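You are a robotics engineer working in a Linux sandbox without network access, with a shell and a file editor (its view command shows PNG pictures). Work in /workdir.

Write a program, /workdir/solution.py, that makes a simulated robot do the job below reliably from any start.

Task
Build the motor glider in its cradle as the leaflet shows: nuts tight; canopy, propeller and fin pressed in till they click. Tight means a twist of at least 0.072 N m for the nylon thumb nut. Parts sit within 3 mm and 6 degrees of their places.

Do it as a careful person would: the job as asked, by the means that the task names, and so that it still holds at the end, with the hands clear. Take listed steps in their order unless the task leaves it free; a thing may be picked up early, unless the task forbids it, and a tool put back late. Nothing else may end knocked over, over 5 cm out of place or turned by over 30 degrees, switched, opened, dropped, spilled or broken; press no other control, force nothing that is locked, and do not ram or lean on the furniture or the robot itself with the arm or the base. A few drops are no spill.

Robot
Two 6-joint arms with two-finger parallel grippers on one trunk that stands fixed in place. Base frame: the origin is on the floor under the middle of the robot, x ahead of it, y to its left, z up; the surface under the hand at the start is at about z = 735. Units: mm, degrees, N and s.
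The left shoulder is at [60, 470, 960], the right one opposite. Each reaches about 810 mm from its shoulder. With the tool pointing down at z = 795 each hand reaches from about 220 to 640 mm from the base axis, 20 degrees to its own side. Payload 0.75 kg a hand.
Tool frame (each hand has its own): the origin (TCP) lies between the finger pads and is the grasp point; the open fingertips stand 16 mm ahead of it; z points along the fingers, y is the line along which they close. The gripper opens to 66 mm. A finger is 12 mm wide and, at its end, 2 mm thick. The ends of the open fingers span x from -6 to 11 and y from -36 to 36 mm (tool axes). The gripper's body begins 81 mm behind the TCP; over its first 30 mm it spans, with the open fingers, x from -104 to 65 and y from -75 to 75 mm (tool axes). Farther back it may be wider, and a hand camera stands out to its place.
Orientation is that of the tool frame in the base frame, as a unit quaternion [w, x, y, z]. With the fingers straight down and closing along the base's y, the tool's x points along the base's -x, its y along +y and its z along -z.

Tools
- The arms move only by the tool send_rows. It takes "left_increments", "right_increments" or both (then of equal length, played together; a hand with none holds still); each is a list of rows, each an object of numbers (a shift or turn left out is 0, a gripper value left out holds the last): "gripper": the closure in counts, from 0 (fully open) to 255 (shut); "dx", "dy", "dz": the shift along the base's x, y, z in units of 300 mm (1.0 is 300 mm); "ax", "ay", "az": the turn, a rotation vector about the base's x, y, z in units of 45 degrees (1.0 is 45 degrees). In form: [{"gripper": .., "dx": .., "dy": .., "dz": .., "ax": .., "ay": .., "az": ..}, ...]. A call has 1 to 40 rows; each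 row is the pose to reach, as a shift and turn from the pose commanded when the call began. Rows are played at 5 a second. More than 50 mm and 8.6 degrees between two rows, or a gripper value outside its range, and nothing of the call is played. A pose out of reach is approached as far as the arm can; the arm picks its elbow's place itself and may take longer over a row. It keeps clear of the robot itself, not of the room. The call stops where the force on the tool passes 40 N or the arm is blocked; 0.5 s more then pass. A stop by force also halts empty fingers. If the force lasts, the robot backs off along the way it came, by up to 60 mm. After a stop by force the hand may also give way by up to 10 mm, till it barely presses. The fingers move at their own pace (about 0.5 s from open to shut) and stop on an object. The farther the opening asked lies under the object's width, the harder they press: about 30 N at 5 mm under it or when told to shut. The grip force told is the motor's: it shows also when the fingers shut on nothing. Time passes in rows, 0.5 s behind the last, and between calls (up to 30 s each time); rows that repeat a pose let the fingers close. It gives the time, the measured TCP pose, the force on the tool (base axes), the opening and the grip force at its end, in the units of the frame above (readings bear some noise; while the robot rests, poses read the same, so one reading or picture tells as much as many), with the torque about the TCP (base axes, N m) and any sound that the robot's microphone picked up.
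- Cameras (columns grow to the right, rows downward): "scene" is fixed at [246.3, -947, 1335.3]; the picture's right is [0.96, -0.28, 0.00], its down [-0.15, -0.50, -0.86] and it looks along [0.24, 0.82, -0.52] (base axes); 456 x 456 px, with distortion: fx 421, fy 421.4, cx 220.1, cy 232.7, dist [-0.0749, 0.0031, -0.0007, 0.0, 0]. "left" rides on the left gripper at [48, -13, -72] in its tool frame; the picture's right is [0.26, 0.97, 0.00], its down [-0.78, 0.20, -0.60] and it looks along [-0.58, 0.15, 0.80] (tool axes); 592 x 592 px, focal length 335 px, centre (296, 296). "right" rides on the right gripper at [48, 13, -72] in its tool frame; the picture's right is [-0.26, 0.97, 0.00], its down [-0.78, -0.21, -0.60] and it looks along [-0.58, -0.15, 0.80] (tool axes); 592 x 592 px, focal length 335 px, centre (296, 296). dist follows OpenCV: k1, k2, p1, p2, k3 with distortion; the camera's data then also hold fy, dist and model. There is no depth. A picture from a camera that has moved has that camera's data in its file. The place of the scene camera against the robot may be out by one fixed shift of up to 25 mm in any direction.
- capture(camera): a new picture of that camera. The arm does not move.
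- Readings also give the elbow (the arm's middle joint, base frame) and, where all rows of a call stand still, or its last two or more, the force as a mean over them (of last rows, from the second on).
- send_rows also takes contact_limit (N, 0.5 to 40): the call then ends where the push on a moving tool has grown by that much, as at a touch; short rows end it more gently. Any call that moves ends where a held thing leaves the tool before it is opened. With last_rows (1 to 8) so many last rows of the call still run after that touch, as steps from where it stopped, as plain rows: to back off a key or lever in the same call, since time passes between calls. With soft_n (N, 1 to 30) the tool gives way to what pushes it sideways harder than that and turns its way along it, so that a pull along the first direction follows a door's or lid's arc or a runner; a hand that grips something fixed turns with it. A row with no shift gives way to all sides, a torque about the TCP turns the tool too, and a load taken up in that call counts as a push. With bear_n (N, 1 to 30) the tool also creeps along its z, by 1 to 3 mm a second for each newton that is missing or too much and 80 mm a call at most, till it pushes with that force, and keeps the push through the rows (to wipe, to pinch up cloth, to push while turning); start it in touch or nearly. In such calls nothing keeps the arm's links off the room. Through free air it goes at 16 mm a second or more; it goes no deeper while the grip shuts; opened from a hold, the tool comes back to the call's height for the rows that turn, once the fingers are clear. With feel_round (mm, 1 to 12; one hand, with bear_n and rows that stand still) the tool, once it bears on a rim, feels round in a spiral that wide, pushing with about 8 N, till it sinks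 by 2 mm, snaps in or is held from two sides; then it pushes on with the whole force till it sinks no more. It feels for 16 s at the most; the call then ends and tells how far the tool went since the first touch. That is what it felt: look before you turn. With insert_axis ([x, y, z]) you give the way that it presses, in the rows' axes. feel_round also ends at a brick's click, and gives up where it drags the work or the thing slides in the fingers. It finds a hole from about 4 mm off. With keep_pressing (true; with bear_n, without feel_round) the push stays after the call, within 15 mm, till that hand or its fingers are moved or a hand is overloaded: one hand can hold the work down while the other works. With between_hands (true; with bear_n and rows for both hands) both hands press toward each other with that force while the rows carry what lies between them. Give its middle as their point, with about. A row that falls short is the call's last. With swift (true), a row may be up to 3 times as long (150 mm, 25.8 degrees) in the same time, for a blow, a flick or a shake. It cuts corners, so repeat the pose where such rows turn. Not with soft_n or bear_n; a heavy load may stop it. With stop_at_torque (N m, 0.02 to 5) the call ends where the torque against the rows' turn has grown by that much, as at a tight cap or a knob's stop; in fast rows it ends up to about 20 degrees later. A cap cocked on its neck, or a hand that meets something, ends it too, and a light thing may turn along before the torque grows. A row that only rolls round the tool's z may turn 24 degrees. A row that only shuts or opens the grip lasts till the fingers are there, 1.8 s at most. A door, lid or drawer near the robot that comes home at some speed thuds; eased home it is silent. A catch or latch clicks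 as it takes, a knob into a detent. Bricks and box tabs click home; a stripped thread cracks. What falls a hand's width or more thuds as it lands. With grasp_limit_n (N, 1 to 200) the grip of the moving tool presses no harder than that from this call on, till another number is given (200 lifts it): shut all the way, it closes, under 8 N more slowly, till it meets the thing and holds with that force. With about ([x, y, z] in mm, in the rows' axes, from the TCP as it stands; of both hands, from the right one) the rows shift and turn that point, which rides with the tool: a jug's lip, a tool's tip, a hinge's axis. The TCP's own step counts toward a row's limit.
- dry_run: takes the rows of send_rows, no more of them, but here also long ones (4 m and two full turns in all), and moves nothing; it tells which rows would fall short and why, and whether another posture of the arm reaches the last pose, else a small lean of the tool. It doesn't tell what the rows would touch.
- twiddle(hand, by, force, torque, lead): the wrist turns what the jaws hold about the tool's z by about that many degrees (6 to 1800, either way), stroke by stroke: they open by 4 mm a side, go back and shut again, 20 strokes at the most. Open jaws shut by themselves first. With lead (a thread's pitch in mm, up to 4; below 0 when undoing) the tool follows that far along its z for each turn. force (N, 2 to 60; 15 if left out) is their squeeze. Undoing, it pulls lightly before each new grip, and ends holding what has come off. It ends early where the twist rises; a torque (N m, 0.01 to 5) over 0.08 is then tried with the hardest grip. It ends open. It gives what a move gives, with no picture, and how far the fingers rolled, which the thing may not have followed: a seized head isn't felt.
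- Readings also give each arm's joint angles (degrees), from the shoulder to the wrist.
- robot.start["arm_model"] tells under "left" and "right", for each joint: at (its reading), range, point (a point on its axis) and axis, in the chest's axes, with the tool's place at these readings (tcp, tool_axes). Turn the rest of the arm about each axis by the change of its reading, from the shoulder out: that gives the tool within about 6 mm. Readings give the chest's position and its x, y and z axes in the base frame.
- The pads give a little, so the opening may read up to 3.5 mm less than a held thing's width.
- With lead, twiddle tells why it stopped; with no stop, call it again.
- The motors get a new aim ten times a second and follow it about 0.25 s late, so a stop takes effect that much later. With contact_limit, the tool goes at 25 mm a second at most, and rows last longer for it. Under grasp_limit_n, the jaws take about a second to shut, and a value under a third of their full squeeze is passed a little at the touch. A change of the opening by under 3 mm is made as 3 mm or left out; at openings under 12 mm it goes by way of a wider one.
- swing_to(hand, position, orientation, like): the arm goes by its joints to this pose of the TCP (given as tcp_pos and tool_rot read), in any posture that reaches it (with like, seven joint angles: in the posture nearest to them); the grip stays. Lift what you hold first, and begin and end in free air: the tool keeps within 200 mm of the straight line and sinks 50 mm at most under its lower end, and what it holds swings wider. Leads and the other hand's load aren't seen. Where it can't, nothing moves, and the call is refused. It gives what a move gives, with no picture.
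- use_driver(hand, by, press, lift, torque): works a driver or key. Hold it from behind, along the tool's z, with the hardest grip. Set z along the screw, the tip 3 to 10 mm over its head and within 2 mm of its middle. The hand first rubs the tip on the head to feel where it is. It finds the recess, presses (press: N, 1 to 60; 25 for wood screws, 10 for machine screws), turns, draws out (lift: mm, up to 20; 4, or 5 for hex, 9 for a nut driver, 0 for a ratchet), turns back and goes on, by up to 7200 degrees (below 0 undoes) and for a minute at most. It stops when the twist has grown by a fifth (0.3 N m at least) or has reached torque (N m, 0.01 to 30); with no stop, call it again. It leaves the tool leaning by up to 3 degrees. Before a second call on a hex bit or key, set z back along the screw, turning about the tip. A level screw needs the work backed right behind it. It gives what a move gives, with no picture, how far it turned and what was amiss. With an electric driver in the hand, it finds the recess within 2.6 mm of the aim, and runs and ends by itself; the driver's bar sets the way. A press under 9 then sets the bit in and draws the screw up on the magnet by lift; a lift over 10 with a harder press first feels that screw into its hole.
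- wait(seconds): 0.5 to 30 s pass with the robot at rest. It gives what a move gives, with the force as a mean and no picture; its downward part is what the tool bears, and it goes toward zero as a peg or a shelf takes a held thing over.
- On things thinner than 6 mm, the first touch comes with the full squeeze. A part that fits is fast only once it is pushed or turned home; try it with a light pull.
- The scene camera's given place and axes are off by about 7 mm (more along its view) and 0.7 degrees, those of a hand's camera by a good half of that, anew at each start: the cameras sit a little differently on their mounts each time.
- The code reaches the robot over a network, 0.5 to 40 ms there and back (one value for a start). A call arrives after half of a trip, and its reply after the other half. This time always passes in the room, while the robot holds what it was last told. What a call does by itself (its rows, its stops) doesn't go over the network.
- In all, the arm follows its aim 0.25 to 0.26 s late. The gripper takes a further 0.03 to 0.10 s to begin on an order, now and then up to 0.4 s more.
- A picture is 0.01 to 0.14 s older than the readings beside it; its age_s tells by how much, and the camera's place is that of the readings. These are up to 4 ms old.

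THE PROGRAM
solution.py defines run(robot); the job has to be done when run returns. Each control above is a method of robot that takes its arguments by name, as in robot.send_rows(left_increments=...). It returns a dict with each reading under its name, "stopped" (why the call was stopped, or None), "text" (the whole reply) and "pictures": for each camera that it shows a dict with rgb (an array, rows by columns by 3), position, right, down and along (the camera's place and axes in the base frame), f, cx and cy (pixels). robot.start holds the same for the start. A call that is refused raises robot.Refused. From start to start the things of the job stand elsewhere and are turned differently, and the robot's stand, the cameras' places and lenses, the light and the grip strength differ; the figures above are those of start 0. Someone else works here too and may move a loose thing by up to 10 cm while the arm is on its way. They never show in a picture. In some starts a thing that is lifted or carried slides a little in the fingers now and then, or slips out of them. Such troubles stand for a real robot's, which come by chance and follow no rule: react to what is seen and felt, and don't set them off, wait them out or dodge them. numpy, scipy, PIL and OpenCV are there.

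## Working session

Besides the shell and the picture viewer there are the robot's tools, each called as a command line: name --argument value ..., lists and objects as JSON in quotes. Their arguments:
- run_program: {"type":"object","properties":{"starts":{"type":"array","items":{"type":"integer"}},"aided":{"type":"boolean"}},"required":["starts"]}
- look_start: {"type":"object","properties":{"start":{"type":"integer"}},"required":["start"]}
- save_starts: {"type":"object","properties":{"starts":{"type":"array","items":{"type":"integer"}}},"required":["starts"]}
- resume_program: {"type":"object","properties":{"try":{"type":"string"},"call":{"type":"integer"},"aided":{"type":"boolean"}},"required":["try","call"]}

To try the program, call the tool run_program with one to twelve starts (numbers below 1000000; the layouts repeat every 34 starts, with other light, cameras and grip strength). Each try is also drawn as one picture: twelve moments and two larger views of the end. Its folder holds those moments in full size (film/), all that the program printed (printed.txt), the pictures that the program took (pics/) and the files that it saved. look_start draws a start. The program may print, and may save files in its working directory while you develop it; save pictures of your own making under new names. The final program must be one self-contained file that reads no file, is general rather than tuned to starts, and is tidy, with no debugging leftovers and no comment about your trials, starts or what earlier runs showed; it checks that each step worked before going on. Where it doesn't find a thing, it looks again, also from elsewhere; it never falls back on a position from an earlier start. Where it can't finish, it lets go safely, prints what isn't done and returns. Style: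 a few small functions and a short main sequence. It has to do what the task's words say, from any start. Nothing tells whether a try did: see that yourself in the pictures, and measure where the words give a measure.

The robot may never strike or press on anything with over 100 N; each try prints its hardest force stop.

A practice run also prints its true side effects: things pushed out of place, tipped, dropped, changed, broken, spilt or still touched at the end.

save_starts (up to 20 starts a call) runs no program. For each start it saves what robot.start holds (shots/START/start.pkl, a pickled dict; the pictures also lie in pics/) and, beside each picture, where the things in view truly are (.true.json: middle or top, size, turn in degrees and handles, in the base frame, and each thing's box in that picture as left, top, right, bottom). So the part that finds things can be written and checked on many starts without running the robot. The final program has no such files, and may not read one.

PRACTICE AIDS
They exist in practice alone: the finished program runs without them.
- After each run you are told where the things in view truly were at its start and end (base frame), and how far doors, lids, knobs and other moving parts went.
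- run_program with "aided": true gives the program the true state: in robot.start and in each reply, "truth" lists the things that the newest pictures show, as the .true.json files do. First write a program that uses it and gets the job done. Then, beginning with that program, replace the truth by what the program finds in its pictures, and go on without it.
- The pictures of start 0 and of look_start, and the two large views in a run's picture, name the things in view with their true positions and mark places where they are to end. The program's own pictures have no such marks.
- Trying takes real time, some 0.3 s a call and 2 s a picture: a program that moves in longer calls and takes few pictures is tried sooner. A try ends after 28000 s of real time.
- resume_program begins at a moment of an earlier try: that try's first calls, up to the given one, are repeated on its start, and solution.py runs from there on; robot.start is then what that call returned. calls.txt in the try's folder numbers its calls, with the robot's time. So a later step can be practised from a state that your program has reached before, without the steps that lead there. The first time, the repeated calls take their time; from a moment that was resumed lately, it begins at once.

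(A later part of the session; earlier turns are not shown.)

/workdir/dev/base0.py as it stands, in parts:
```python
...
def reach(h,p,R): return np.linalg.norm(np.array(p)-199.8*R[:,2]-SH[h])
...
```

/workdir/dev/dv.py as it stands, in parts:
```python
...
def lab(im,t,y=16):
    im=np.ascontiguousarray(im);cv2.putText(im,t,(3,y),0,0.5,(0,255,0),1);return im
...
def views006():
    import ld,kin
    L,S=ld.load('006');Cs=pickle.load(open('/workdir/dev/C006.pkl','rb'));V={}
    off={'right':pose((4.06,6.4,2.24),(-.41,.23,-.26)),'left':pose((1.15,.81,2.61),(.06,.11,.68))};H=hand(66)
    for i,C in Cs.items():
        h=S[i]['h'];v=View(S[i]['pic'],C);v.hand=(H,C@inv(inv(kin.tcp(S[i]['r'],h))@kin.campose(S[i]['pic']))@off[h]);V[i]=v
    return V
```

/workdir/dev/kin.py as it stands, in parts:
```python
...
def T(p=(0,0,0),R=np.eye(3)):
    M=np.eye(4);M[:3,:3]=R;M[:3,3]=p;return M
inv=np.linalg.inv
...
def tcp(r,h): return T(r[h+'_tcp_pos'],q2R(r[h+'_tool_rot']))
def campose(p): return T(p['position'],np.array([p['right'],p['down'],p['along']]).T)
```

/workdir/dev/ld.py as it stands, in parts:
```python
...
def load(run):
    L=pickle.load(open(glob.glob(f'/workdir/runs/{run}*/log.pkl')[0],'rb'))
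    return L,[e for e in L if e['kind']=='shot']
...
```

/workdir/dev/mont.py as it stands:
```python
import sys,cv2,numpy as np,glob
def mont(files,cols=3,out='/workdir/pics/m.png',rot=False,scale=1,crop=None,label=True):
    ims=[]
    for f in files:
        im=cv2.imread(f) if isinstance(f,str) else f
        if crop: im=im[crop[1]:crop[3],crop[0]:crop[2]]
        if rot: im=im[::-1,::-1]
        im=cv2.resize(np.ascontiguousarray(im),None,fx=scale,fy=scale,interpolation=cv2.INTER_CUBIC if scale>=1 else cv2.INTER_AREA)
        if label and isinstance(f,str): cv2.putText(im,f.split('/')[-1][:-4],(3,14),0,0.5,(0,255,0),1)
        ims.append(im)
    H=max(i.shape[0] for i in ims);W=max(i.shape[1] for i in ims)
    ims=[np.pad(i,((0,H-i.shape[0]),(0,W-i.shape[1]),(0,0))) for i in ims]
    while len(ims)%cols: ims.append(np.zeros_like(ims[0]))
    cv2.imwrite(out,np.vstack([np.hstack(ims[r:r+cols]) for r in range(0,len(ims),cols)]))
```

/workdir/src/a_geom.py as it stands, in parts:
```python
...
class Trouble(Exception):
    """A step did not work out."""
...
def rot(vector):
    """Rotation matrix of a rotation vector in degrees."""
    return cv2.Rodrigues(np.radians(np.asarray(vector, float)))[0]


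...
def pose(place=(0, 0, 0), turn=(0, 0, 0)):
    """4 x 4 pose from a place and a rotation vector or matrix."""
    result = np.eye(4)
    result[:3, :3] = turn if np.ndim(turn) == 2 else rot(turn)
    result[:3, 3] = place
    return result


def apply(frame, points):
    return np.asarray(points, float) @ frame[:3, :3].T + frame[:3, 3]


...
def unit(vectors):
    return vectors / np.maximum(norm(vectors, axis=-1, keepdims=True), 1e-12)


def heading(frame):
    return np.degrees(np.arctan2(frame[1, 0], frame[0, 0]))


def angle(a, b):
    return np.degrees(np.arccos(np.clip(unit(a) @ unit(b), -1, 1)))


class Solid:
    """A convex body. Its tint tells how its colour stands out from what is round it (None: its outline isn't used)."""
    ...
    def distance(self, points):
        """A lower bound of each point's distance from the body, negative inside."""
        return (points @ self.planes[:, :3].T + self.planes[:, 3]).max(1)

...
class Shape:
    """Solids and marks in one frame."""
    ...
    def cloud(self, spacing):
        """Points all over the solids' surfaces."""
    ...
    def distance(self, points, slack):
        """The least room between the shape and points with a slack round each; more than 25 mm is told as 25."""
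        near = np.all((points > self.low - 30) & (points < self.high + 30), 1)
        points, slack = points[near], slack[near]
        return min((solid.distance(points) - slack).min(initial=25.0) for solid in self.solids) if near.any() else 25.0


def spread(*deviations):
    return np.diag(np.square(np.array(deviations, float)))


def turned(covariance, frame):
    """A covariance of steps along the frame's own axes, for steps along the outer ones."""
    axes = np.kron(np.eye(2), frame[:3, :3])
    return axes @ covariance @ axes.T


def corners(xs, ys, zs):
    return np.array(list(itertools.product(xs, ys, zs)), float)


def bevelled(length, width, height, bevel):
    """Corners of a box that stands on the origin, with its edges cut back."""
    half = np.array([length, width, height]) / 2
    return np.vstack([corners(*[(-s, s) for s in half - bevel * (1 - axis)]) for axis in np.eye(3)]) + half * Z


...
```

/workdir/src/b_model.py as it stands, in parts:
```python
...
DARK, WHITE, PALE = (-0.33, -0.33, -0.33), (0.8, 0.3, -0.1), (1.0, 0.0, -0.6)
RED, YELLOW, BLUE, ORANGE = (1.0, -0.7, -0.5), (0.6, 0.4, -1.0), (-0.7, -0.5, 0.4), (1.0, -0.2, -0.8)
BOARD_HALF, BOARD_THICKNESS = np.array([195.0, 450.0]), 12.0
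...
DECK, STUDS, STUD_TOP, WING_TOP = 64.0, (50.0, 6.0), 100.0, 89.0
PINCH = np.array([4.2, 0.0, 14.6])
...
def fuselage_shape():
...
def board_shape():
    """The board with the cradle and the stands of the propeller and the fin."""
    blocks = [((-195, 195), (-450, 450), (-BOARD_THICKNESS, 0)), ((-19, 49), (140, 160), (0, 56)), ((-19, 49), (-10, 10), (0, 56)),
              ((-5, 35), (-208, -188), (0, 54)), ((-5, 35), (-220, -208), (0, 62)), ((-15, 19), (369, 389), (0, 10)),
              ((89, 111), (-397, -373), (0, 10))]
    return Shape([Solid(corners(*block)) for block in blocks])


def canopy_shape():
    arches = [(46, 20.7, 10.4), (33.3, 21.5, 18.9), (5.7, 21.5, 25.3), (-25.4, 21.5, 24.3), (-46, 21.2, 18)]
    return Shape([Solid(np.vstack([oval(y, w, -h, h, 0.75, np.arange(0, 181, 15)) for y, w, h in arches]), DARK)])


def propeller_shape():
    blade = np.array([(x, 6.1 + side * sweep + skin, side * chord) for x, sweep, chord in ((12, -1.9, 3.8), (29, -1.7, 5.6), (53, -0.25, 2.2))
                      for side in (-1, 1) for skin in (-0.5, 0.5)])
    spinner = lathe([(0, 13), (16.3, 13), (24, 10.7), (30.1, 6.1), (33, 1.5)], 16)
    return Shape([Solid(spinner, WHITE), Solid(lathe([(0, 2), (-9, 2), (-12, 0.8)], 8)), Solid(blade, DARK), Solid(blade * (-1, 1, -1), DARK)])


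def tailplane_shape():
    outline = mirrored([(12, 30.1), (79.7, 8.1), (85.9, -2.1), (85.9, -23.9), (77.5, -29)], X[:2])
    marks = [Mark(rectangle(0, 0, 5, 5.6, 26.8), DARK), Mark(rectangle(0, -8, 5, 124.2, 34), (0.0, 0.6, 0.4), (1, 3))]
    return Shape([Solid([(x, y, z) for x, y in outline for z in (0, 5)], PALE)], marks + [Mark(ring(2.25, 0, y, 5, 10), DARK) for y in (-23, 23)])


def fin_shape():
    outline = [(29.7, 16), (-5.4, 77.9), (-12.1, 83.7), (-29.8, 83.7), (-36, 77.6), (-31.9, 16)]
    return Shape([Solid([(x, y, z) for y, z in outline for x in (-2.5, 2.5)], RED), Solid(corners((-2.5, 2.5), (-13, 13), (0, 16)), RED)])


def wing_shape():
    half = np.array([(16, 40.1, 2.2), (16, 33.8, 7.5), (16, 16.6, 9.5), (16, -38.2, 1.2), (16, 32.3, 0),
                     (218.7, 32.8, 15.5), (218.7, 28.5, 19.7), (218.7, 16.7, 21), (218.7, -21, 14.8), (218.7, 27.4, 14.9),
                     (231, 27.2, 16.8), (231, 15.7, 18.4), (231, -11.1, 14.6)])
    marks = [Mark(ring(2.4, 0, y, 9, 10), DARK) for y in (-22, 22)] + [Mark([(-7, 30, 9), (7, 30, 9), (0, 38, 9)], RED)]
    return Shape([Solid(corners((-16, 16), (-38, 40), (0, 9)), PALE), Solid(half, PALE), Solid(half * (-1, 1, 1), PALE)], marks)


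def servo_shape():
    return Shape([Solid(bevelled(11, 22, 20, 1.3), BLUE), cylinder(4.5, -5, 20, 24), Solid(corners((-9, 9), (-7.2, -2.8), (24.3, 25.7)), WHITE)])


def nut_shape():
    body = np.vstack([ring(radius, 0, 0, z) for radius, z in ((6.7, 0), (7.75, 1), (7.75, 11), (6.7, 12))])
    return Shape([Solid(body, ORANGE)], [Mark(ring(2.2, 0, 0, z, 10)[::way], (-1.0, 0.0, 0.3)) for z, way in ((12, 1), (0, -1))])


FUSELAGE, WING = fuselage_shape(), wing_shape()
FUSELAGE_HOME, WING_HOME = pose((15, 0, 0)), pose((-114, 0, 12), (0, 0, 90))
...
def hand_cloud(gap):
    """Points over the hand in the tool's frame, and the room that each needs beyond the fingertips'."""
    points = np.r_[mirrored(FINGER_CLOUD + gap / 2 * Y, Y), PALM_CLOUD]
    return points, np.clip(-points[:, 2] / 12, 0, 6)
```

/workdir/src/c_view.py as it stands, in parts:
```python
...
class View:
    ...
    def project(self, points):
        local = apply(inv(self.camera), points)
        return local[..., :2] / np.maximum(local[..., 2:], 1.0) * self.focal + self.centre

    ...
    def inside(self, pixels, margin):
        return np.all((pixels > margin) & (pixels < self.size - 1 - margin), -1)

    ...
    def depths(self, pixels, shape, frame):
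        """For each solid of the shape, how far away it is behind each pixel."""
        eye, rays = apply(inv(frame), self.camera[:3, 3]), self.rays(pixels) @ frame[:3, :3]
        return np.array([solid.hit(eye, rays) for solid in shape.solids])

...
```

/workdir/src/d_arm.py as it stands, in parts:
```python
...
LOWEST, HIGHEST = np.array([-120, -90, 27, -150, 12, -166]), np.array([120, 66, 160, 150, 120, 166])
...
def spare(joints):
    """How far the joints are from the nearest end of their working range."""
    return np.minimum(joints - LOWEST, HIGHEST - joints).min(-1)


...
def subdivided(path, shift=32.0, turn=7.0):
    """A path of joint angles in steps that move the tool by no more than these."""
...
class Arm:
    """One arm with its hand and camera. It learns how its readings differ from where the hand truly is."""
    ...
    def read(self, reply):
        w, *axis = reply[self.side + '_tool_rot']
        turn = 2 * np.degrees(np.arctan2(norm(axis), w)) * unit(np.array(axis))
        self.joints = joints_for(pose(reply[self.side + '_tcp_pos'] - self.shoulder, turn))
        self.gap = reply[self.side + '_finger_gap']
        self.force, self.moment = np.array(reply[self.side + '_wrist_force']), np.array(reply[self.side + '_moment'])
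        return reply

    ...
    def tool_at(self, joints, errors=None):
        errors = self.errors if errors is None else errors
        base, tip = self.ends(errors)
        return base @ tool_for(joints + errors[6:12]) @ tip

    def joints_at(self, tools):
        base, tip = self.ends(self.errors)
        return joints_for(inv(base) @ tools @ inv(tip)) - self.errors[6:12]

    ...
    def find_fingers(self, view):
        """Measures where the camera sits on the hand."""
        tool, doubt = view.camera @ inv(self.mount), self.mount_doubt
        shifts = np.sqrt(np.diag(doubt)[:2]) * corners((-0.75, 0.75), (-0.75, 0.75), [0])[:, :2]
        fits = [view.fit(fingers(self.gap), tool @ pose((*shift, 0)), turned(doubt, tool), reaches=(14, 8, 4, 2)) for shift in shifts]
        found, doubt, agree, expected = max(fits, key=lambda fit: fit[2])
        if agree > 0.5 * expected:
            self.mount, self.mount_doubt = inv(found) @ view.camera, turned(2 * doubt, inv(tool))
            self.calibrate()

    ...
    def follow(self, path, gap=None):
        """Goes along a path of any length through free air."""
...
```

```bash
cd /workdir/src; python3 - <<'E'
s=open('d_arm.py').read()
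s=s.replace("turned(2 * doubt, inv(tool))","turned(4 * doubt, inv(tool)) + spread(0.1, 0.1, 0.2, 0.05, 0.05, 0.05)")
open('d_arm.py','w').write(s)
s=open('b_model.py').read()
s=s.replace('''    """The board with the cradle and the stands of the propeller and the fin."""
    blocks = [((-195, 195), (-450, 450), (-BOARD_THICKNESS, 0)),''','''    """The table and the board, with the cradle and the stands of the propeller and the fin."""
    blocks = [((-250, 500), (-800, 800), (-60, -BOARD_THICKNESS)), ((-195, 195), (-450, 450), (-BOARD_THICKNESS, 0)),
             ''')
s=s.replace("FUSELAGE, WING = fuselage_shape(), wing_shape()","BOARD, FUSELAGE, WING = board_shape(), fuselage_shape(), wing_shape()")
open('b_model.py','w').write(s)
E
cat > e_kit.py <<'E'
from d_arm import *  #DEV


# ---------------------------------------------------------------- the parts and how to hold them

def pinches(point, axis, width, leans, cost=0.0, skews=(0,)):
    """Tool poses in a part's frame that close along an axis on a point, each with the width held and a cost."""
    result = []
    for lean, side, skew in itertools.product(leans, (1, -1), skews):
        across = rot(skew * Z) @ axis
        along = rot(lean * across) @ (X if axis[2] else -Z)
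        turn = np.c_[np.cross(side * across, along), side * across, along]
        result.append((pose(point - turn @ PINCH, turn), width / np.cos(np.radians(skew)) + abs(skew) / 5, cost + abs(skew) / 5))
    return result


def box_pinches(size, high):
    result = pinches(high * Z, X, size[0], range(-55, 56, 5)) + pinches(high * Z, Y, size[1], range(-55, 56, 5), 0.3)
    return result + [grip for axis, width in zip((X, Y, Z), size) for grip in pinches(size[2] / 2 * Z, axis, width, range(0, 360, 15), 1)]


def rests(shape):
    """The poses in which a shape lies on a level top at the origin, the upright one first."""
    planes, result = ConvexHull(shape.points).equations, []
    heights = -(planes[:, :3] @ shape.middle + planes[:, 3])
    for down in (-Z, X, -X, Y, -Y, Z):
        best = np.argmin(heights + 1000 * (planes[:, :3] @ down < 0.95))
        axis = np.cross(planes[best, :3], -Z)
        turn = rot(angle(planes[best, :3], -Z) * (unit(axis) if norm(axis) > 1e-6 else Y))
        result.append(pose(heights[best] * Z - turn @ shape.middle, turn))
    return result


class Part:
    """A piece of the kit. Its seat is in the fuselage's frame; it goes in against its way, and over its depth."""

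    def __init__(self, name, shape, seat, depth, grips, twins=1, home=None, way=Z, clicks=False):
        self.name, self.shape, self.seat, self.depth, self.way, self.clicks = name, shape, pose(seat), depth, way, clicks
        self.grips, self.widths, self.costs = map(np.array, zip(*grips))
        self.twins = np.array([pose(turn=turn * Z) for turn in np.arange(twins) * 360 / twins])
        self.rests, self.cloud = rests(shape), shape.cloud(6)
        self.frame, self.done = home, False


def kit():
    """The parts in the leaflet's order."""
    leans = range(-55, 56, 5)
    battery, receiver = Shape([Solid(bevelled(16, 44, 20, 1.5), YELLOW)]), Shape([Solid(bevelled(14, 22, 20, 1.5), DARK)])
    parts = [Part('battery', battery, (0, 136, 54), 10, box_pinches((16, 44, 20), 15), 2),
             Part('receiver', receiver, (0, 96, 54), 10, box_pinches((14, 22, 20), 15), 2)]
    parts += [Part('servo', servo_shape(), (0, y, 54), 10, box_pinches((11, 22, 20), 15)) for y in (-39, -71)]
    grips = [grip for y in (0, -25, 25) for grip in pinches((0, y, 6), X, 42, leans, abs(y) / 15, (0, -15, 15, -30, 30))]
    parts.append(Part('canopy', canopy_shape(), (0, 123.3, DECK), 3, grips, clicks=True))
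    parts.append(Part('propeller', propeller_shape(), (0, 200, 56), 12, pinches((0, 16, -1), X, 26, leans),
                      home=pose((2, 370, 21), 8.5 * Y), way=Y, clicks=True))
    grips = [grip for x in (-45, 45) for grip in pinches((x, -5, -1), Y, 49, leans)]
    parts.append(Part('tailplane', tailplane_shape(), (0, -176, DECK), 4, grips, home=pose((20, -285, 10))))
    parts.append(Part('fin', fin_shape(), (0, -176, 53), 16, pinches((0, -6, 50), X, 5, leans), home=pose((100, -385, 0)), clicks=True))
    grips = [grip for x in (-185, 185) for grip in pinches((x, 5, 9), Y, 57, leans)]
    parts.append(Part('wing', WING, (0, 28, 80), 20, grips, home=WING_HOME))
    grips = pinches(7.5 * Z, X, 15.5, range(-135, 136, 5)) + pinches(6 * Z, Z, 12, range(0, 360, 15), 1)
    return parts + [Part('nut', nut_shape(), (0, y, WING_TOP), 11, grips, 24) for y in STUDS]
E
cat > f_plan.py <<'E'
from e_kit import *  #DEV


# ---------------------------------------------------------------- planning

class Bench:
    """The arms and what is known of the things on the table."""

    def __init__(self, robot):
        self.arms = [Arm(robot, side) for side in ('left', 'right')]
        self.parts, self.fuselage = kit(), FUSELAGE_HOME

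    def things(self, but=None):
        loads = [arm.load for arm in self.arms]
        return [(BOARD, pose()), (FUSELAGE, self.fuselage)] + [(part.shape, part.frame) for part in self.parts
                                                              if part is not but and part not in loads and part.frame is not None]

    def room(self, points, slack, but=None):
        """The least room between some points and the things."""
        return min(shape.distance(apply(inv(frame), points), slack) for shape, frame in self.things(but))

    def opening(self, part, frame, grip):
        """How far the fingers can open round a part in a grip without touching anything, or None."""
        tool, width = frame @ part.grips[grip], part.widths[grip]
        points, slack = hand_cloud(width + 1.5)
        if part.shape.distance(apply(part.grips[grip], points), 0 * slack) < 0 or self.room(apply(tool, points), slack, part) < 1:
            return None
        for gap in np.minimum(width + np.array([22, 14, 7]), 66):
            points, slack = hand_cloud(gap)
            if self.room(apply(tool, points), slack, part) > (gap - width) / 8:
                return gap
        return None

    def hold_costs(self, part, frames, way=Z):
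        """How awkward each grip is for each arm with the part at each frame; inf where it is out of reach."""
        tools = np.asarray(frames)[:, None] @ part.grips
        leans = np.degrees(np.arccos(np.clip(-tools[..., 2, 2], -1, 1)))
        fair = leans < np.where(tools[..., 2, 0] > 0, 46, 56)
        costs = np.full((len(frames), len(self.arms), len(part.grips)), np.inf)
        for index, arm in enumerate(self.arms):
            left = np.minimum(spare(arm.joints_at(tools[fair])), spare(arm.joints_at(pose(way * (part.depth + 8)) @ tools[fair])))
            costs[:, index][fair] = np.where(left > 0, (leans[fair] / 25) ** 2 + 8 / (np.abs(left) + 4), np.inf)
        return costs + part.costs

    def spots(self, part, count=36):
        """Free places on the board for putting a part down, well spread."""
        half = norm(part.shape.high - part.shape.low) / 2
        places = corners(np.arange(-175, 130, 15), np.arange(-420, 421, 30), [0])
        things = [(Shape(BOARD.solids[2:]), pose())] + self.things(part)[1:]
        free = np.min([solid.distance(apply(inv(frame), places + lift * Z)) for shape, frame in things for solid in shape.solids
                       for lift in (8, 50)], 0)
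        free = np.minimum(np.minimum(free, 70), (BOARD_HALF - np.abs(places[:, :2])).min(1) + 8) - half
        chosen = []
        for index in np.argsort(-free):
            if free[index] > 6 and all(norm(places[index] - places[other]) > 70 for other in chosen):
                chosen.append(index)
        return places[chosen][:count], 25 / (free[chosen][:count] + 10)

    def chain(self, part, frames, costs, starts, goals):
        """The cheapest way from one of the first frames to one of the last, as (from, to, arm, grip) for each carry."""
        checked = {}
        while True:
            ends = np.where(np.arange(len(frames)) >= len(frames) - goals, 0, np.inf)
            stages = []
            for _ in range(3):
                totals = costs + ends[:, None, None]
                finish = costs + totals.min(0)
                stages.append((totals.argmin(0), finish))
                ends = np.minimum(ends, finish.min((1, 2)) + 5)
                ends[:starts] = np.inf
            here = int(finish[:starts].min((1, 2)).argmin())
            if np.isinf(finish[here].min()):
                return None
            carries = []
            while here < len(frames) - goals:
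                targets, finish = stages.pop()
                arm, grip = np.unravel_index(finish[here].argmin(), finish[here].shape)
                carries.append((here, targets[arm, grip], arm, grip))
                here = targets[arm, grip]
            for node, grip in [(node, grip) for *nodes, _, grip in carries for node in nodes]:
                if (node, grip) not in checked:
                    checked[node, grip] = self.opening(part, frames[node], grip)
                if checked[node, grip] is None:
                    costs[node, :, grip] = np.inf
                    break
            else:
                return carries

    def plan(self, part):
        """The next carry toward a part's seat: the arm, the grip, the frames it goes from and to, and whether it is the last."""
        starts, goals = part.frame @ part.twins, self.fuselage @ part.seat @ part.twins
        first, last = self.hold_costs(part, starts), self.hold_costs(part, goals, part.way)
        last[:, :, np.abs(part.grips[:, :3, 1]).max(1) < 0.999] = np.inf
        frames, costs = np.r_[starts, goals], np.r_[first, last]
        carries = self.chain(part, frames, costs, len(starts), len(goals))
        for lying in ([part.rests[:1], part.rests[:3]] if carries is None else []):
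            places, crowded = self.spots(part)
            stops = np.array([pose(place, turn * Z) @ rest for place in places for turn in range(0, 360, 30) for rest in lying])
            middle = self.hold_costs(part, stops) + np.repeat(crowded, 12 * len(lying))[:, None, None]
            frames, costs = np.r_[starts, stops, goals], np.r_[first, middle, last].astype('f4')
            carries = self.chain(part, frames, costs, len(starts), len(goals))
            if carries:
                break
        if carries is None:
            raise Trouble(f'the {part.name} cannot be reached')
        start, end, arm, grip = carries[0]
        return self.arms[arm], grip, frames[start], frames[end], len(carries) == 1

    def route(self, arm, goal, gap):
        """Joint angles that lead to the goal's, over whatever is in the way."""
        points, slack = hand_cloud(gap)
        points = np.r_[points[::4], np.zeros((0, 3)) if arm.load is None else apply(arm.hold, arm.load.cloud)]

        def room(joints):
            return self.room(apply(arm.tool_at(joints), points), np.zeros(len(points)))

        needed = min(20, room(arm.joints) - 1, room(goal) - 1)
        for lift in (0, 4, 8, 14, 22, 32):
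            up = np.array([0, -lift, 0, 0, 0, 0])
            path = [arm.joints + up, goal + up, goal] if lift else [goal]
            over = subdivided([arm.joints + up, goal + up], 15, 6)
            if all(room(joints) > (20 if lift else needed) for joints in over):
                break
        return path

    def travel(self, arm, goal, gap=None):
        """Takes a hand to a pose in free air."""
        joints = np.clip(arm.joints_at(goal), LOWEST - 4, HIGHEST + 4)
        arm.follow(self.route(arm, joints, arm.gap if gap is None else max(gap, arm.gap)), gap)
E
cd ../dev; cat > sim.py <<'E'
from dv import *
from f_plan import *
class R: pass
def truth_of(k):
    TT={}
    for f in glob.glob(f'/workdir/shots/{k}/pics/*.true.json'):
        for t in json.load(open(f))['things']: TT[t['name'],tuple(t['centre'])]=t
    TT=list(TT.values())
    b=np.array([np.array(t['centre'][:2])-o for t in TT for n,o in (('fuselage',(15,-4)),('wing',(-115,0)),('fin',(100,-388))) if n in t['name']][0])
    return TT,b
def frame_of(t,b,part,k=0):
    rest=part.rests[0]
    if t['tilt']>60 and part.name!='propeller':
        rest=part.rests[3+k%2] if part.name=='receiver' and t['foot_top_z'][1]-t['foot_top_z'][0]>20 else part.rests[1+k%2]
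    z=-12 if t['foot_top_z'][0]<740 and not 5<t['tilt']<60 else 0
    return pose((t['centre'][0]-b[0],t['centre'][1]-b[1],z),(0,0,t['yaw']+90))@rest
def bench_for(k):
    r=R();r.start=pickle.load(open(f'/workdir/shots/{k}/start.pkl','rb'));B=Bench(r);TT,b=truth_of(k)
    for a in B.arms: a.errors[:2]=520-b[0],-b[1]
    for t in TT:
        for p in B.parts:
            if p.frame is None and p.name in t['name']: p.frame=frame_of(t,b,p,k);break
    return B,b
def lean(T): return angle(T[:3,2],-Z)
if __name__=='__main__':
  for k in map(int,sys.argv[1:]) if sys.argv[1:] else range(34):
    B,b=bench_for(k);out=[]
    for p in B.parts:
        if p.frame is None: out.append(p.name[:3]+':?');continue
        s='';t=time.time()
        try:
            for i in range(4):
                arm,g,a,e,last=B.plan(p);s+='%s%s%d/%d'%(arm.side[0].upper(),'xyz'[np.abs(p.grips[g,:3,1]).argmax()],lean(a@p.grips[g]),lean(e@p.grips[g]));p.frame=e
                if last: break
        except Trouble: s+='FAIL';p.frame=B.fuselage@p.seat
        out.append(p.name[:3]+':'+s+('(%.0fs)'%(time.time()-t) if time.time()-t>2 else ''))
    print(k,b.astype(int),' '.join(out),flush=True)
E
time python3 sim.py 0 1 2 5 9
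```

```text
Traceback (most recent call last):
  File "/workdir/dev/sim.py", line 33, in <module>
    arm,g,a,e,last=B.plan(p);s+='%s%s%d/%d'%(arm.side[0].upper(),'xyz'[np.abs(p.grips[g,:3,1]).argmax()],lean(a@p.grips[g]),lean(e@p.grips[g]));p.frame=e
                   ~~~~~~^^^
  File "/workdir/src/f_plan.py", line 99, in plan
    middle = self.hold_costs(part, stops) + np.repeat(crowded, 12 * len(lying))[:, None, None]
             ~~~~~~~~~~~~~~~^^^^^^^^^^^^^
  File "/workdir/src/f_plan.py", line 36, in hold_costs
    tools = np.asarray(frames)[:, None] @ part.grips
            ~~~~~~~~~~~~~~~~~~~~~~~~~~~~^~~~~~~~~~~~
ValueError: matmul: Input operand 1 has a mismatch in its core dimension 0, with gufunc signature (n?,k),(k,m?)->(n?,m?) (size 4 is different from 1)

real	0m3.109s
user	0m3.745s
sys	0m0.176s
```

```bash
cd /workdir/src; python3 - <<'E'
s=open('f_plan.py').read()
s=s.replace("for turn in range(0, 360, 30) for rest in lying])","for turn in range(0, 360, 30) for rest in lying]).reshape(-1, 4, 4)")
open('f_plan.py','w').write(s)
E
cd ../dev; time python3 sim.py 0 1 2 5 9
```

```text
0 [455 -70] bat:Lx4/4 rec:Lx9/9 ser:Rx0/0 ser:Rx0/0 can:FAIL(3s) pro:Lx8/0 tai:FAIL fin:Rx0/0 win:Ry54/54 nut:Rx29/29 nut:Rx9/9
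1 [505 -70] bat:Lx9/9 rec:Lx25/25 ser:Rx4/4 ser:Rx0/0 can:Lx14/14 pro:Lx8/0 tai:FAIL fin:Rx0/0 win:Ry54/54 nut:? nut:?
2 [505 -70] bat:Lx9/9 rec:Lx19/19 ser:Rx4/4 ser:Rx25/25 can:Lx4/4Lx14/14 pro:Lx8/0 tai:FAIL fin:Rx0/0 win:Ry54/54 nut:Lx25/25 nut:Rx9/9
5 [555 -20] bat:Lx14/14 rec:Ly35/34Lx25/25 ser:Ry25/25 ser:Ry14/14 can:Lx4/4Lx19/19 pro:Lx9/4 tai:FAIL fin:Rx9/9 win:Ry54/54 nut:FAIL(5s) nut:FAIL(3s)
9 [555 -20] bat:Ly0/0Ly45/45 rec:Ly14/14Lx25/25 ser:Ry25/25 ser:Ry14/14 can:Lx19/19 pro:Lx9/4 tai:FAIL fin:Rx9/9 win:Ry54/54 nut:? nut:?
real	0m16.353s
user	0m23.452s
sys	0m0.209s
```

```bash
cd /workdir/src; sed -i 's/pinches((x, -5, -1), Y, 49, leans)/pinches((x, -4, -1), Y, 51, leans)/; s/pinches((x, 5, 9), Y, 57, leans)/pinches((x, 5, 9), Y, 59, leans)/' e_kit.py; cd ../dev; python3 - <<'E'
s=open('sim.py').read()
s=s.replace("    for p in B.parts:\n        if p.frame is None: out","    for p in B.parts[:-3]+B.parts[-2:]+B.parts[-3:-2]:\n        if p.frame is None: out")
open('sim.py','w').write(s)
E
time python3 sim.py
```

```text
0 [455 -70] bat:Lx4/4 rec:Lx9/9 ser:Rx0/0 ser:Rx0/0 can:FAIL(2s) pro:Lx8/0 tai:Ry0/0 fin:Rx0/0 nut:Rx4/4 nut:Rx9/9 win:Ry54/54
1 [505 -70] bat:Lx9/9 rec:Lx25/25 ser:Rx4/4 ser:Rx0/0 can:Lx14/14 pro:Lx8/0 tai:Ry0/0 fin:Rx0/0 nut:? nut:? win:Ry54/54
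2 [505 -70] bat:Lx9/9 rec:Lx19/19 ser:Rx4/4 ser:Rx25/25 can:Lx4/4Lx14/14 pro:Lx8/0 tai:Ry0/0 fin:Rx0/0 nut:Lx25/25 nut:Rx9/9 win:Ry54/54
3 [555 -20] bat:Ly9/9 rec:Ly19/19Lx25/25 ser:Ry25/25 ser:Ry19/19Ry14/14 can:Lx9/9Lx19/19 pro:Lx9/4 tai:Ry0/0 fin:Rx9/9 nut:Lx25/25 nut:FAIL win:Ry54/54
4 [555 -20] bat:Lx14/14 rec:Ly9/9Lx25/25 ser:Rx29/29 ser:Ry29/29 can:Lx19/19Lx19/19 pro:Lx9/4 tai:Ry0/0 fin:Rx9/9 nut:FAIL nut:? win:Ry54/54
5 [555 -20] bat:Lx14/14 rec:Ly35/34Lx25/25 ser:Ry25/25 ser:Ry14/14 can:Lx4/4Lx19/19 pro:Lx9/4 tai:Ry0/0 fin:Rx9/9 nut:FAIL(5s) nut:FAIL(3s) win:Ry54/54
6 [455 -70] bat:Lx0/0 rec:FAIL ser:Rx0/0 ser:Rx4/4 can:Lx4/4 pro:Lx8/0 tai:Ry0/0 fin:Rx0/0 nut:Lx14/14 nut:? win:Ry54/54
7 [505 -20] bat:Ly14/14 rec:Lx9/9 ser:Rx9/9 ser:Rx4/4 can:Lx4/4 pro:Lx8/0 tai:Ry0/0 fin:Rx0/0 nut:Lx14/14 nut:FAIL(2s) win:Ry54/54
8 [555  80] bat:Lx0/0 rec:? ser:Rx0/0Ly29/29 ser:Ry54/54 can:Lx4/4 pro:Lx8/0 tai:Ry4/4 fin:FAIL nut:Lx19/19 nut:Rx50/50 win:FAIL
9 [555 -20] bat:Ly0/0Ly45/45 rec:Ly14/14Lx25/25 ser:Ry25/25 ser:Ry14/14 can:Lx19/19 pro:Lx9/4 tai:Ry0/0 fin:Rx9/9 nut:? nut:? win:Ry54/54
10 [555 -20] bat:Lx14/14 rec:Ly35/34Lx25/25 ser:Ry25/25 ser:Rx19/19 can:Lx29/29Lx19/19 pro:Lx9/4 tai:Ry0/0 fin:Rx9/9 nut:FAIL nut:? win:Ry54/54
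11 [555 -20] bat:Lx14/14 rec:Ly14/14Lx25/25 ser:Ry25/25 ser:Ry14/14 can:Lx39/39Lx19/19 pro:Lx9/4 tai:Ry0/0 fin:Rx9/9 nut:Lx25/25 nut:Rx29/29 win:Ry54/54
12 [555 -20] bat:Lx14/14 rec:Lx25/25 ser:Ry25/25 ser:Rx19/19 can:Lx35/35Lx19/19 pro:Lx9/4 tai:Ry0/0 fin:Rx9/9 nut:Lx24/25 nut:? win:Ry54/54
13 [555 -20] bat:Lx14/14 rec:Lx25/25 ser:Ry25/25 ser:Ry14/14 can:Lx34/34Lx19/19 pro:Lx9/4 tai:Ry0/0 fin:Rx9/9 nut:Lx25/25 nut:FAIL win:Ry54/54
14 [555 -20] bat:Ly9/9 rec:Ly19/19Lx25/25 ser:Ry25/25 ser:Ry14/14 can:Lx19/19 pro:Lx9/4 tai:Ry0/0 fin:Rx9/9 nut:FAIL nut:FAIL win:Ry54/54
15 [555 -20] bat:Lx14/14 rec:Ly0/0Ly45/45Lx25/25 ser:Ry25/25 ser:Ry14/14 can:Lx19/19 pro:Lx9/4 tai:Ry0/0 fin:Rx9/9 nut:? nut:? win:Ry54/54
16 [555 -20] bat:Ly45/45 rec:Lx25/25 ser:Rx29/29 ser:Rx19/19 can:Lx29/29Lx19/19 pro:Lx9/4 tai:Ry0/0 fin:Rx9/9 nut:Lx25/25 nut:FAIL(8s) win:Ry54/54
17 [555 -20] bat:Lx14/14 rec:FAIL ser:Ry25/25 ser:Ry14/14 can:Lx35/35Lx19/19 pro:Lx9/4 tai:Ry0/0 fin:Rx9/9 nut:Lx25/25 nut:Rx29/29 win:Ry54/54
18 [505 -70] bat:Lx9/9 rec:Lx19/19 ser:Rx25/25Rx4/4 ser:Ry36/45 can:Lx14/14 pro:Lx8/0 tai:Ry0/0 fin:Rx0/0 nut:FAIL nut:FAIL(3s) win:Ry54/54
19 [555 -20] bat:Lx14/14 rec:Lx25/25 ser:Ry25/25 ser:Ry14/14 can:Lx34/34 pro:Lx9/4 tai:Ry0/0 fin:Rx9/9 nut:Lx25/25 nut:Rx29/29 win:Ry54/54
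20 [455 -70] bat:Lx0/0 rec:Ly45/45Lx9/9 ser:Ry29/29 ser:Rx0/0 can:FAIL pro:Lx8/0 tai:Ry0/0 fin:Rx0/0 nut:Lx14/14 nut:Rx45/45 win:Ry54/54
21 [555 -20] bat:Lx14/14 rec:Lx25/25 ser:Rx29/29 ser:Ry14/14 can:Lx19/19 pro:Lx9/4 tai:Ry0/0 fin:Rx9/9 nut:FAIL(5s) nut:FAIL win:Ry54/54
22 [555  80] bat:Lx0/0 rec:FAIL ser:Rx0/0Ly29/29 ser:Rx4/4Ly39/39 can:Lx0/0 pro:Lx8/0 tai:Ry4/4 fin:FAIL nut:Lx39/39 nut:FAIL(2s) win:FAIL
23 [455 -70] bat:Lx4/4 rec:Lx9/9 ser:Rx0/0 ser:Rx0/0 can:FAIL(2s) pro:Lx8/0 tai:Ry0/0 fin:Rx0/0 nut:Lx14/14 nut:Rx0/0 win:Ry54/54
24 [555 -20] bat:Lx14/14 rec:FAIL ser:Ry25/25 ser:Ry14/14 can:Lx29/29Lx19/19 pro:Lx9/4 tai:Ry0/0 fin:Rx9/9 nut:FAIL nut:? win:Ry54/54
25 [555  30] bat:Ly45/45 rec:Lx14/14 ser:Rx0/0Ry39/39 ser:Rx4/4Ry29/29 can:Lx29/29Lx4/4 pro:Lx8/0 tai:Ry4/4 fin:Rx19/19 nut:Lx19/19 nut:Rx40/39 win:Ry54/54
26 [555 -20] bat:Lx14/14 rec:? ser:Ry24/25 ser:Ry14/14 can:Lx4/4Lx19/19 pro:Lx9/4 tai:Ry0/0 fin:Rx9/9 nut:Lx25/25 nut:? win:Ry54/54
27 [555  80] bat:Lx0/0 rec:Ly19/19Lx4/4 ser:Rx4/4Ly34/34 ser:Rx4/4Ly39/39 can:Lx4/4 pro:Lx8/0 tai:Ry4/4 fin:FAIL nut:FAIL(2s) nut:FAIL win:FAIL
28 [555 -20] bat:Lx14/14 rec:Lx25/25 ser:Rx0/0Ry25/25 ser:Ry14/14 can:Lx4/4Lx19/19 pro:Lx9/4 tai:Ry0/0 fin:Rx9/9 nut:FAIL nut:FAIL win:Ry54/54
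29 [505 -70] bat:Lx9/9 rec:? ser:Rx4/4 ser:Rx0/0 can:Lx14/14 pro:Lx8/0 tai:Ry0/0 fin:Rx0/0 nut:Lx24/25 nut:? win:Ry54/54
30 [505 -20] bat:Lx4/4 rec:Lx45/45 ser:Rx9/9 ser:Rx4/4 can:Lx4/4 pro:Lx8/0 tai:Ry0/0 fin:Rx0/0 nut:Lx19/19 nut:? win:Ry54/54
31 [555 -20] bat:Lx14/14 rec:Ly25/25Lx25/25 ser:Ry25/25 ser:Ry14/14 can:Lx14/14Lx19/19 pro:Lx9/4 tai:Ry0/0 fin:Rx9/9 nut:FAIL nut:? win:Ry54/54
32 [555  80] bat:Lx4/4 rec:Lx14/14 ser:Rx19/19Ly29/29 ser:Ry54/54 can:Lx0/0 pro:Lx8/0 tai:Ry4/4 fin:FAIL nut:FAIL nut:? win:FAIL
33 [555 -20] bat:Ly9/9 rec:? ser:Ry25/25 ser:Ry14/14 can:Lx19/19Lx19/19 pro:Lx9/4 tai:Ry0/0 fin:Rx9/9 nut:FAIL(3s) nut:? win:Ry54/54
real	1m20.056s
user	1m38.421s
sys	0m0.288s
```

```bash
cd /workdir/dev; cat > why.py <<'E'
from sim import *
def why(B,p,frames,way=Z,n=4):
    C=B.hold_costs(p,frames,way);idx=np.argsort(C,axis=None);names=['board','fus']+[q.name for q in B.parts if q is not p and q.frame is not None];R=[]
    for i in idx[:400]:
        f,a,g=np.unravel_index(i,C.shape)
        if np.isinf(C[f,a,g]): break
        tool=frames[f]@p.grips[g];pts,sl=hand_cloud(p.widths[g]+7);own=p.shape.distance(apply(p.grips[g],hand_cloud(p.widths[g]+1.5)[0]),0*sl)
        d=[(min((s.distance(apply(inv(fr)@tool,pts))-sl).min() for s in sh.solids),nm,sh,fr) for (sh,fr),nm in zip(B.things(p),names)];m=min(d,key=lambda e:e[0])
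        w=np.min([s.distance(apply(inv(m[3])@tool,pts))-sl for s in m[2].solids],0).argmin()
        R.append((min(m[0],own*10),'LR'[a],'lean %.0f'%lean(tool),'xz %.2f'%tool[2,0],'own %.1f'%own,m[1],'%.1f'%m[0],pts[w].round(0),'cost %.1f'%C[f,a,g]))
    print('  n',np.isfinite(C).sum())
    for r in sorted(R,key=lambda r:-r[0])[:n]: print('   ',*r[1:])
for arg in sys.argv[1:]:
    k,i=map(int,arg.split(':'));B,b=bench_for(k);p=B.parts[i]
    for q in B.parts[:min(i,8)]: q.frame=B.fuselage@q.seat
    print(k,p.name,'board',p.frame[:3,3].round(0),'base',p.frame[:2,3]+b,'yaw %.0f'%heading(p.frame));why(B,p,p.frame@p.twins,n=2);why(B,p,B.fuselage@p.seat@p.twins,p.way,n=1)
E
python3 why.py 0:8 0:4 8:7 3:10 4:9 5:9 5:10 6:1 7:10 14:9 17:1 20:4 23:4 22:1
```

```text
0 wing board [-114.    0.   12.] base [341. -70.] yaw 90
  n 95
    L lean 0 xz 0.00 own 1.0 propeller 17.7 [ 25.  60. -41.] cost 0.2
    L lean 5 xz -0.09 own 0.9 propeller 18.0 [-20. -60. -39.] cost 0.4
  n 72
    R lean 0 xz 0.00 own 1.0 fus 85.6 [-104.  -30.  -88.] cost 0.2
0 canopy board [77. 63.  0.] base [532.  -7.] yaw -33
  n 147
    R lean 35 xz -0.57 own 0.2 fus -15.8 [  2.  56. -38.] cost 10.3
    R lean 15 xz -0.26 own 0.6 fus -15.9 [ 17.  48. -35.] cost 3.5
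  n 456
    L lean 5 xz -0.09 own 0.6 fus 5.9 [ 9. 24. 14.] cost 0.6
8 fin board [ 100. -385.    0.] base [ 655. -305.] yaw 0
  n 0
  n 13
    R lean 25 xz 0.42 own 0.8 tailplane 31.5 [-1.  6. 15.] cost 1.6
3 nut board [ 84. -54.   0.] base [639. -74.] yaw -49
  n 40
    R lean 55 xz -0.82 own 0.8 fus -15.6 [ 14.  25. -81.] cost 5.9
    R lean 55 xz -0.82 own 0.8 fus -15.6 [ 14.  25. -81.] cost 5.9
  n 174
    R lean 30 xz -0.50 own 0.8 fus 9.0 [ 6. 11. 15.] cost 2.0
4 nut board [209. 372. -12.] base [764. 352.] yaw -120
  n 10
    L lean 45 xz -0.71 own 0.8 board -0.2 [12. 12.  1.] cost 5.2
    L lean 45 xz -0.71 own 0.8 board -0.2 [12. 12.  1.] cost 5.2
  n 182
    L lean 25 xz -0.42 own 0.8 fus 9.0 [  6. -11.  15.] cost 1.8
5 nut board [ 53. 195.   0.] base [608. 175.] yaw 178
  n 256
    L lean 45 xz 0.71 own 0.8 propeller -9.9 [ 19.  38. -41.] cost 5.2
    L lean 45 xz 0.71 own 0.8 propeller -9.9 [ 19.  38. -41.] cost 5.2
  n 180
    L lean 25 xz -0.42 own 0.8 fus 9.0 [  6. -11.  15.] cost 1.8
5 nut board [  70. -130.    0.] base [ 625. -150.] yaw 128
  n 162
    R lean 45 xz -0.71 own 0.8 board -9.0 [ 24.  38. -61.] cost 5.2
    R lean 45 xz -0.71 own 0.8 board -9.0 [ 24.  38. -61.] cost 5.2
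  n 174
    R lean 30 xz -0.50 own 0.8 fus 9.0 [ 6. 11. 15.] cost 2.1
6 receiver board [ 74. 139.   0.] base [529.  69.] yaw 41
  n 40
    L lean 10 xz -0.17 own 0.8 fus -7.4 [ 19. -36. -33.] cost 1.2
    L lean 10 xz -0.17 own 0.8 fus -7.4 [ 19. -36. -33.] cost 1.2
  n 168
    L lean 10 xz -0.17 own 0.8 fus 4.4 [ 9. 10. 14.] cost 0.8
7 nut board [ 88. -49.   0.] base [593. -69.] yaw 14
  n 110
    R lean 40 xz -0.64 own 0.8 fus -3.2 [ 21.  38. -72.] cost 3.6
    R lean 40 xz -0.64 own 0.8 fus -3.2 [ 21.  38. -72.] cost 3.6
  n 336
    R lean 20 xz -0.34 own 0.8 fus 9.0 [ 6. 11. 15.] cost 1.2
14 nut board [88. 54.  0.] base [643.  34.] yaw 119
  n 2
    L lean 50 xz -0.77 own 0.8 fus -18.5 [ 21. -17. -72.] cost 6.0
    L lean 50 xz -0.77 own 0.8 fus -18.5 [ 21. -17. -72.] cost 6.0
  n 180
    L lean 25 xz -0.42 own 0.8 fus 9.0 [  6. -11.  15.] cost 1.8
17 receiver board [ 86. 214.   0.] base [641. 194.] yaw 179
  n 40
    L lean 15 xz 0.26 own 0.8 fus 0.3 [-27.  42. -41.] cost 2.2
    L lean 15 xz 0.26 own 0.8 fus 0.3 [-27.  42. -41.] cost 2.2
  n 68
    L lean 25 xz -0.42 own 0.8 fus 3.2 [ 9. 10. 14.] cost 2.6
20 canopy board [87. 91.  0.] base [542.  21.] yaw -165
  n 124
    L lean 35 xz 0.57 own -0.0 board -12.2 [-27.  49. -47.] cost 6.8
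    L lean 35 xz -0.57 own 0.5 board -12.6 [ 60. -27. -74.] cost 5.4
  n 456
    L lean 5 xz -0.09 own 0.6 fus 5.9 [ 9. 24. 14.] cost 0.6
23 canopy board [ 88. 103.   0.] base [543.  33.] yaw -164
  n 128
    L lean 30 xz -0.50 own 0.6 board -12.0 [ 25. -54. -46.] cost 6.4
    L lean 35 xz -0.57 own 0.5 fus -12.5 [ 24. -52. -61.] cost 4.8
  n 456
    L lean 5 xz -0.09 own 0.6 fus 5.9 [ 9. 24. 14.] cost 0.6
22 receiver board [212. 417.  -5.] base [767.02 497.3 ] yaw 4
  n 0
  n 120
    L lean 5 xz -0.09 own 0.8 fus 4.9 [ 9. 10. 14.] cost 0.7
```

```bash
cd /workdir/dev; cat > t4.py <<'E'
from dv import *
import kin
ims=[]
for k,h in ((12,'left'),(9,'left'),(2,'right'),(22,'right'),(7,'right'),(16,'left')):
    st=pickle.load(open(f'../shots/{k}/start.pkl','rb'));p=st['pictures']['scene'];C=kin.campose(p);K=np.array([[p['f'],0,p['cx']-.5],[0,p.get('fy',p['f']),p['cy']-.5],[0,0,1]])
    pr=lambda P:cv2.projectPoints(apply(inv(C),P),np.zeros(3),np.zeros(3),K,np.array(p['dist'],float))[0].reshape(-1,2)
    T=kin.tcp(st,h);c=pr(apply(T,[(0,0,-70)]))[0];x0,y0=(c-80).astype(int);im=cv2.copyMakeBorder(p['rgb'][:,:,::-1],200,200,200,200,0)[y0+200:y0+360,x0+200:x0+360]
    im=cv2.resize(im,(480,480),interpolation=cv2.INTER_CUBIC);im=(255*(im/255)**.5).astype('u1')
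    for P,col in(([(48,0,-72)],(0,0,255)),([(0,0,0)],(0,255,0)),([(65,0,-81),(-104,0,-81),(-104,0,-111)],(255,0,0))):
        for q in pr(apply(T,P)): cv2.circle(im,tuple(((q-(x0,y0)+.5)*3).astype(int).tolist()),3,col,-1)
    ims.append(im)
cv2.imwrite('../pics/m.png',np.vstack([np.hstack(ims[:3]),np.hstack(ims[3:])]))
E
python3 t4.py
```

```text
(no output)
```

View /workdir/pics/m.png

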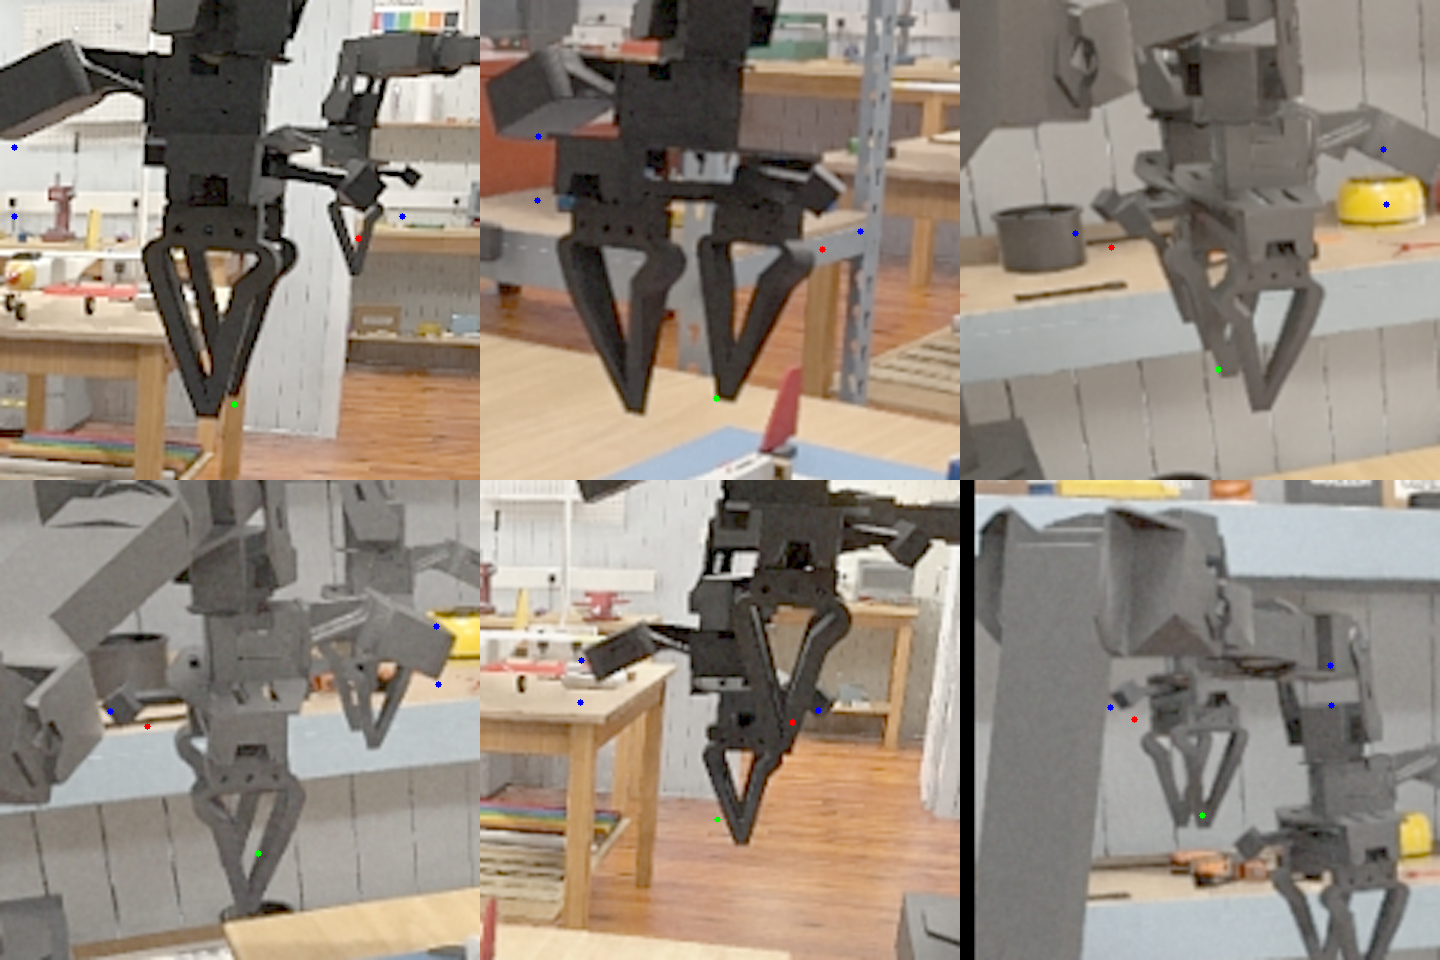

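```bash
cd /workdir/dev; cat > t5.py <<'E'
from dv import *
V=views006()
import importlib,b_model
items={'c1':(15,150,30),'c2':(15,0,30),'c3':(15,-200,30),'prop':(2,378,8),'fin':(100,-385,5)}
ims=[]
for n,p in items.items():
    c=[]
    for i,v in V.items():
        loc=apply(inv(v.camera),p);px=v.project(np.array(p,float))
        if loc[2]>0 and v.inside(px,70) and v.depths(px[None],*v.hand).min()>norm(loc): c.append((norm(loc)*(1+abs(unit(np.array(p)-v.camera[:3,3])[2])**2*3),i,px,norm(loc)))
    c.sort(key=lambda a:a[0])
    for _,i,px,d in c[:4]:
        v=V[i];w=int(335*(55 if n[0]=='c' else 35)/d);x,y=px.astype(int);im=cv2.copyMakeBorder(v.rgb,w,w,w,w,0)[y:y+2*w,x:x+2*w,::-1]
        im=cv2.resize(im,(330,330),interpolation=cv2.INTER_CUBIC);im=(255*(np.clip(im,0,255)/255)**.6).astype('u1')
        for s in BOARD.solids[2:]:
            for a,b in s.ends:
                if norm((a+b)/2-p)<70:
                    q=((v.project(np.array([a,b]))-(x-w,y-w)+.5)*165/w).astype(int);cv2.line(im,tuple(q[0].tolist()),tuple(q[1].tolist()),(0,255,0),1)
        ims.append(lab(im[::-1,::-1],f'{n} {i} {d:.0f}'))
    while len(ims)%4: ims.append(np.zeros((330,330,3),'u1'))
cv2.imwrite('../pics/m.png',np.vstack([np.hstack(ims[i:i+4]) for i in range(0,len(ims),4)]))
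E
python3 t5.py
```

```text
(no output)
```

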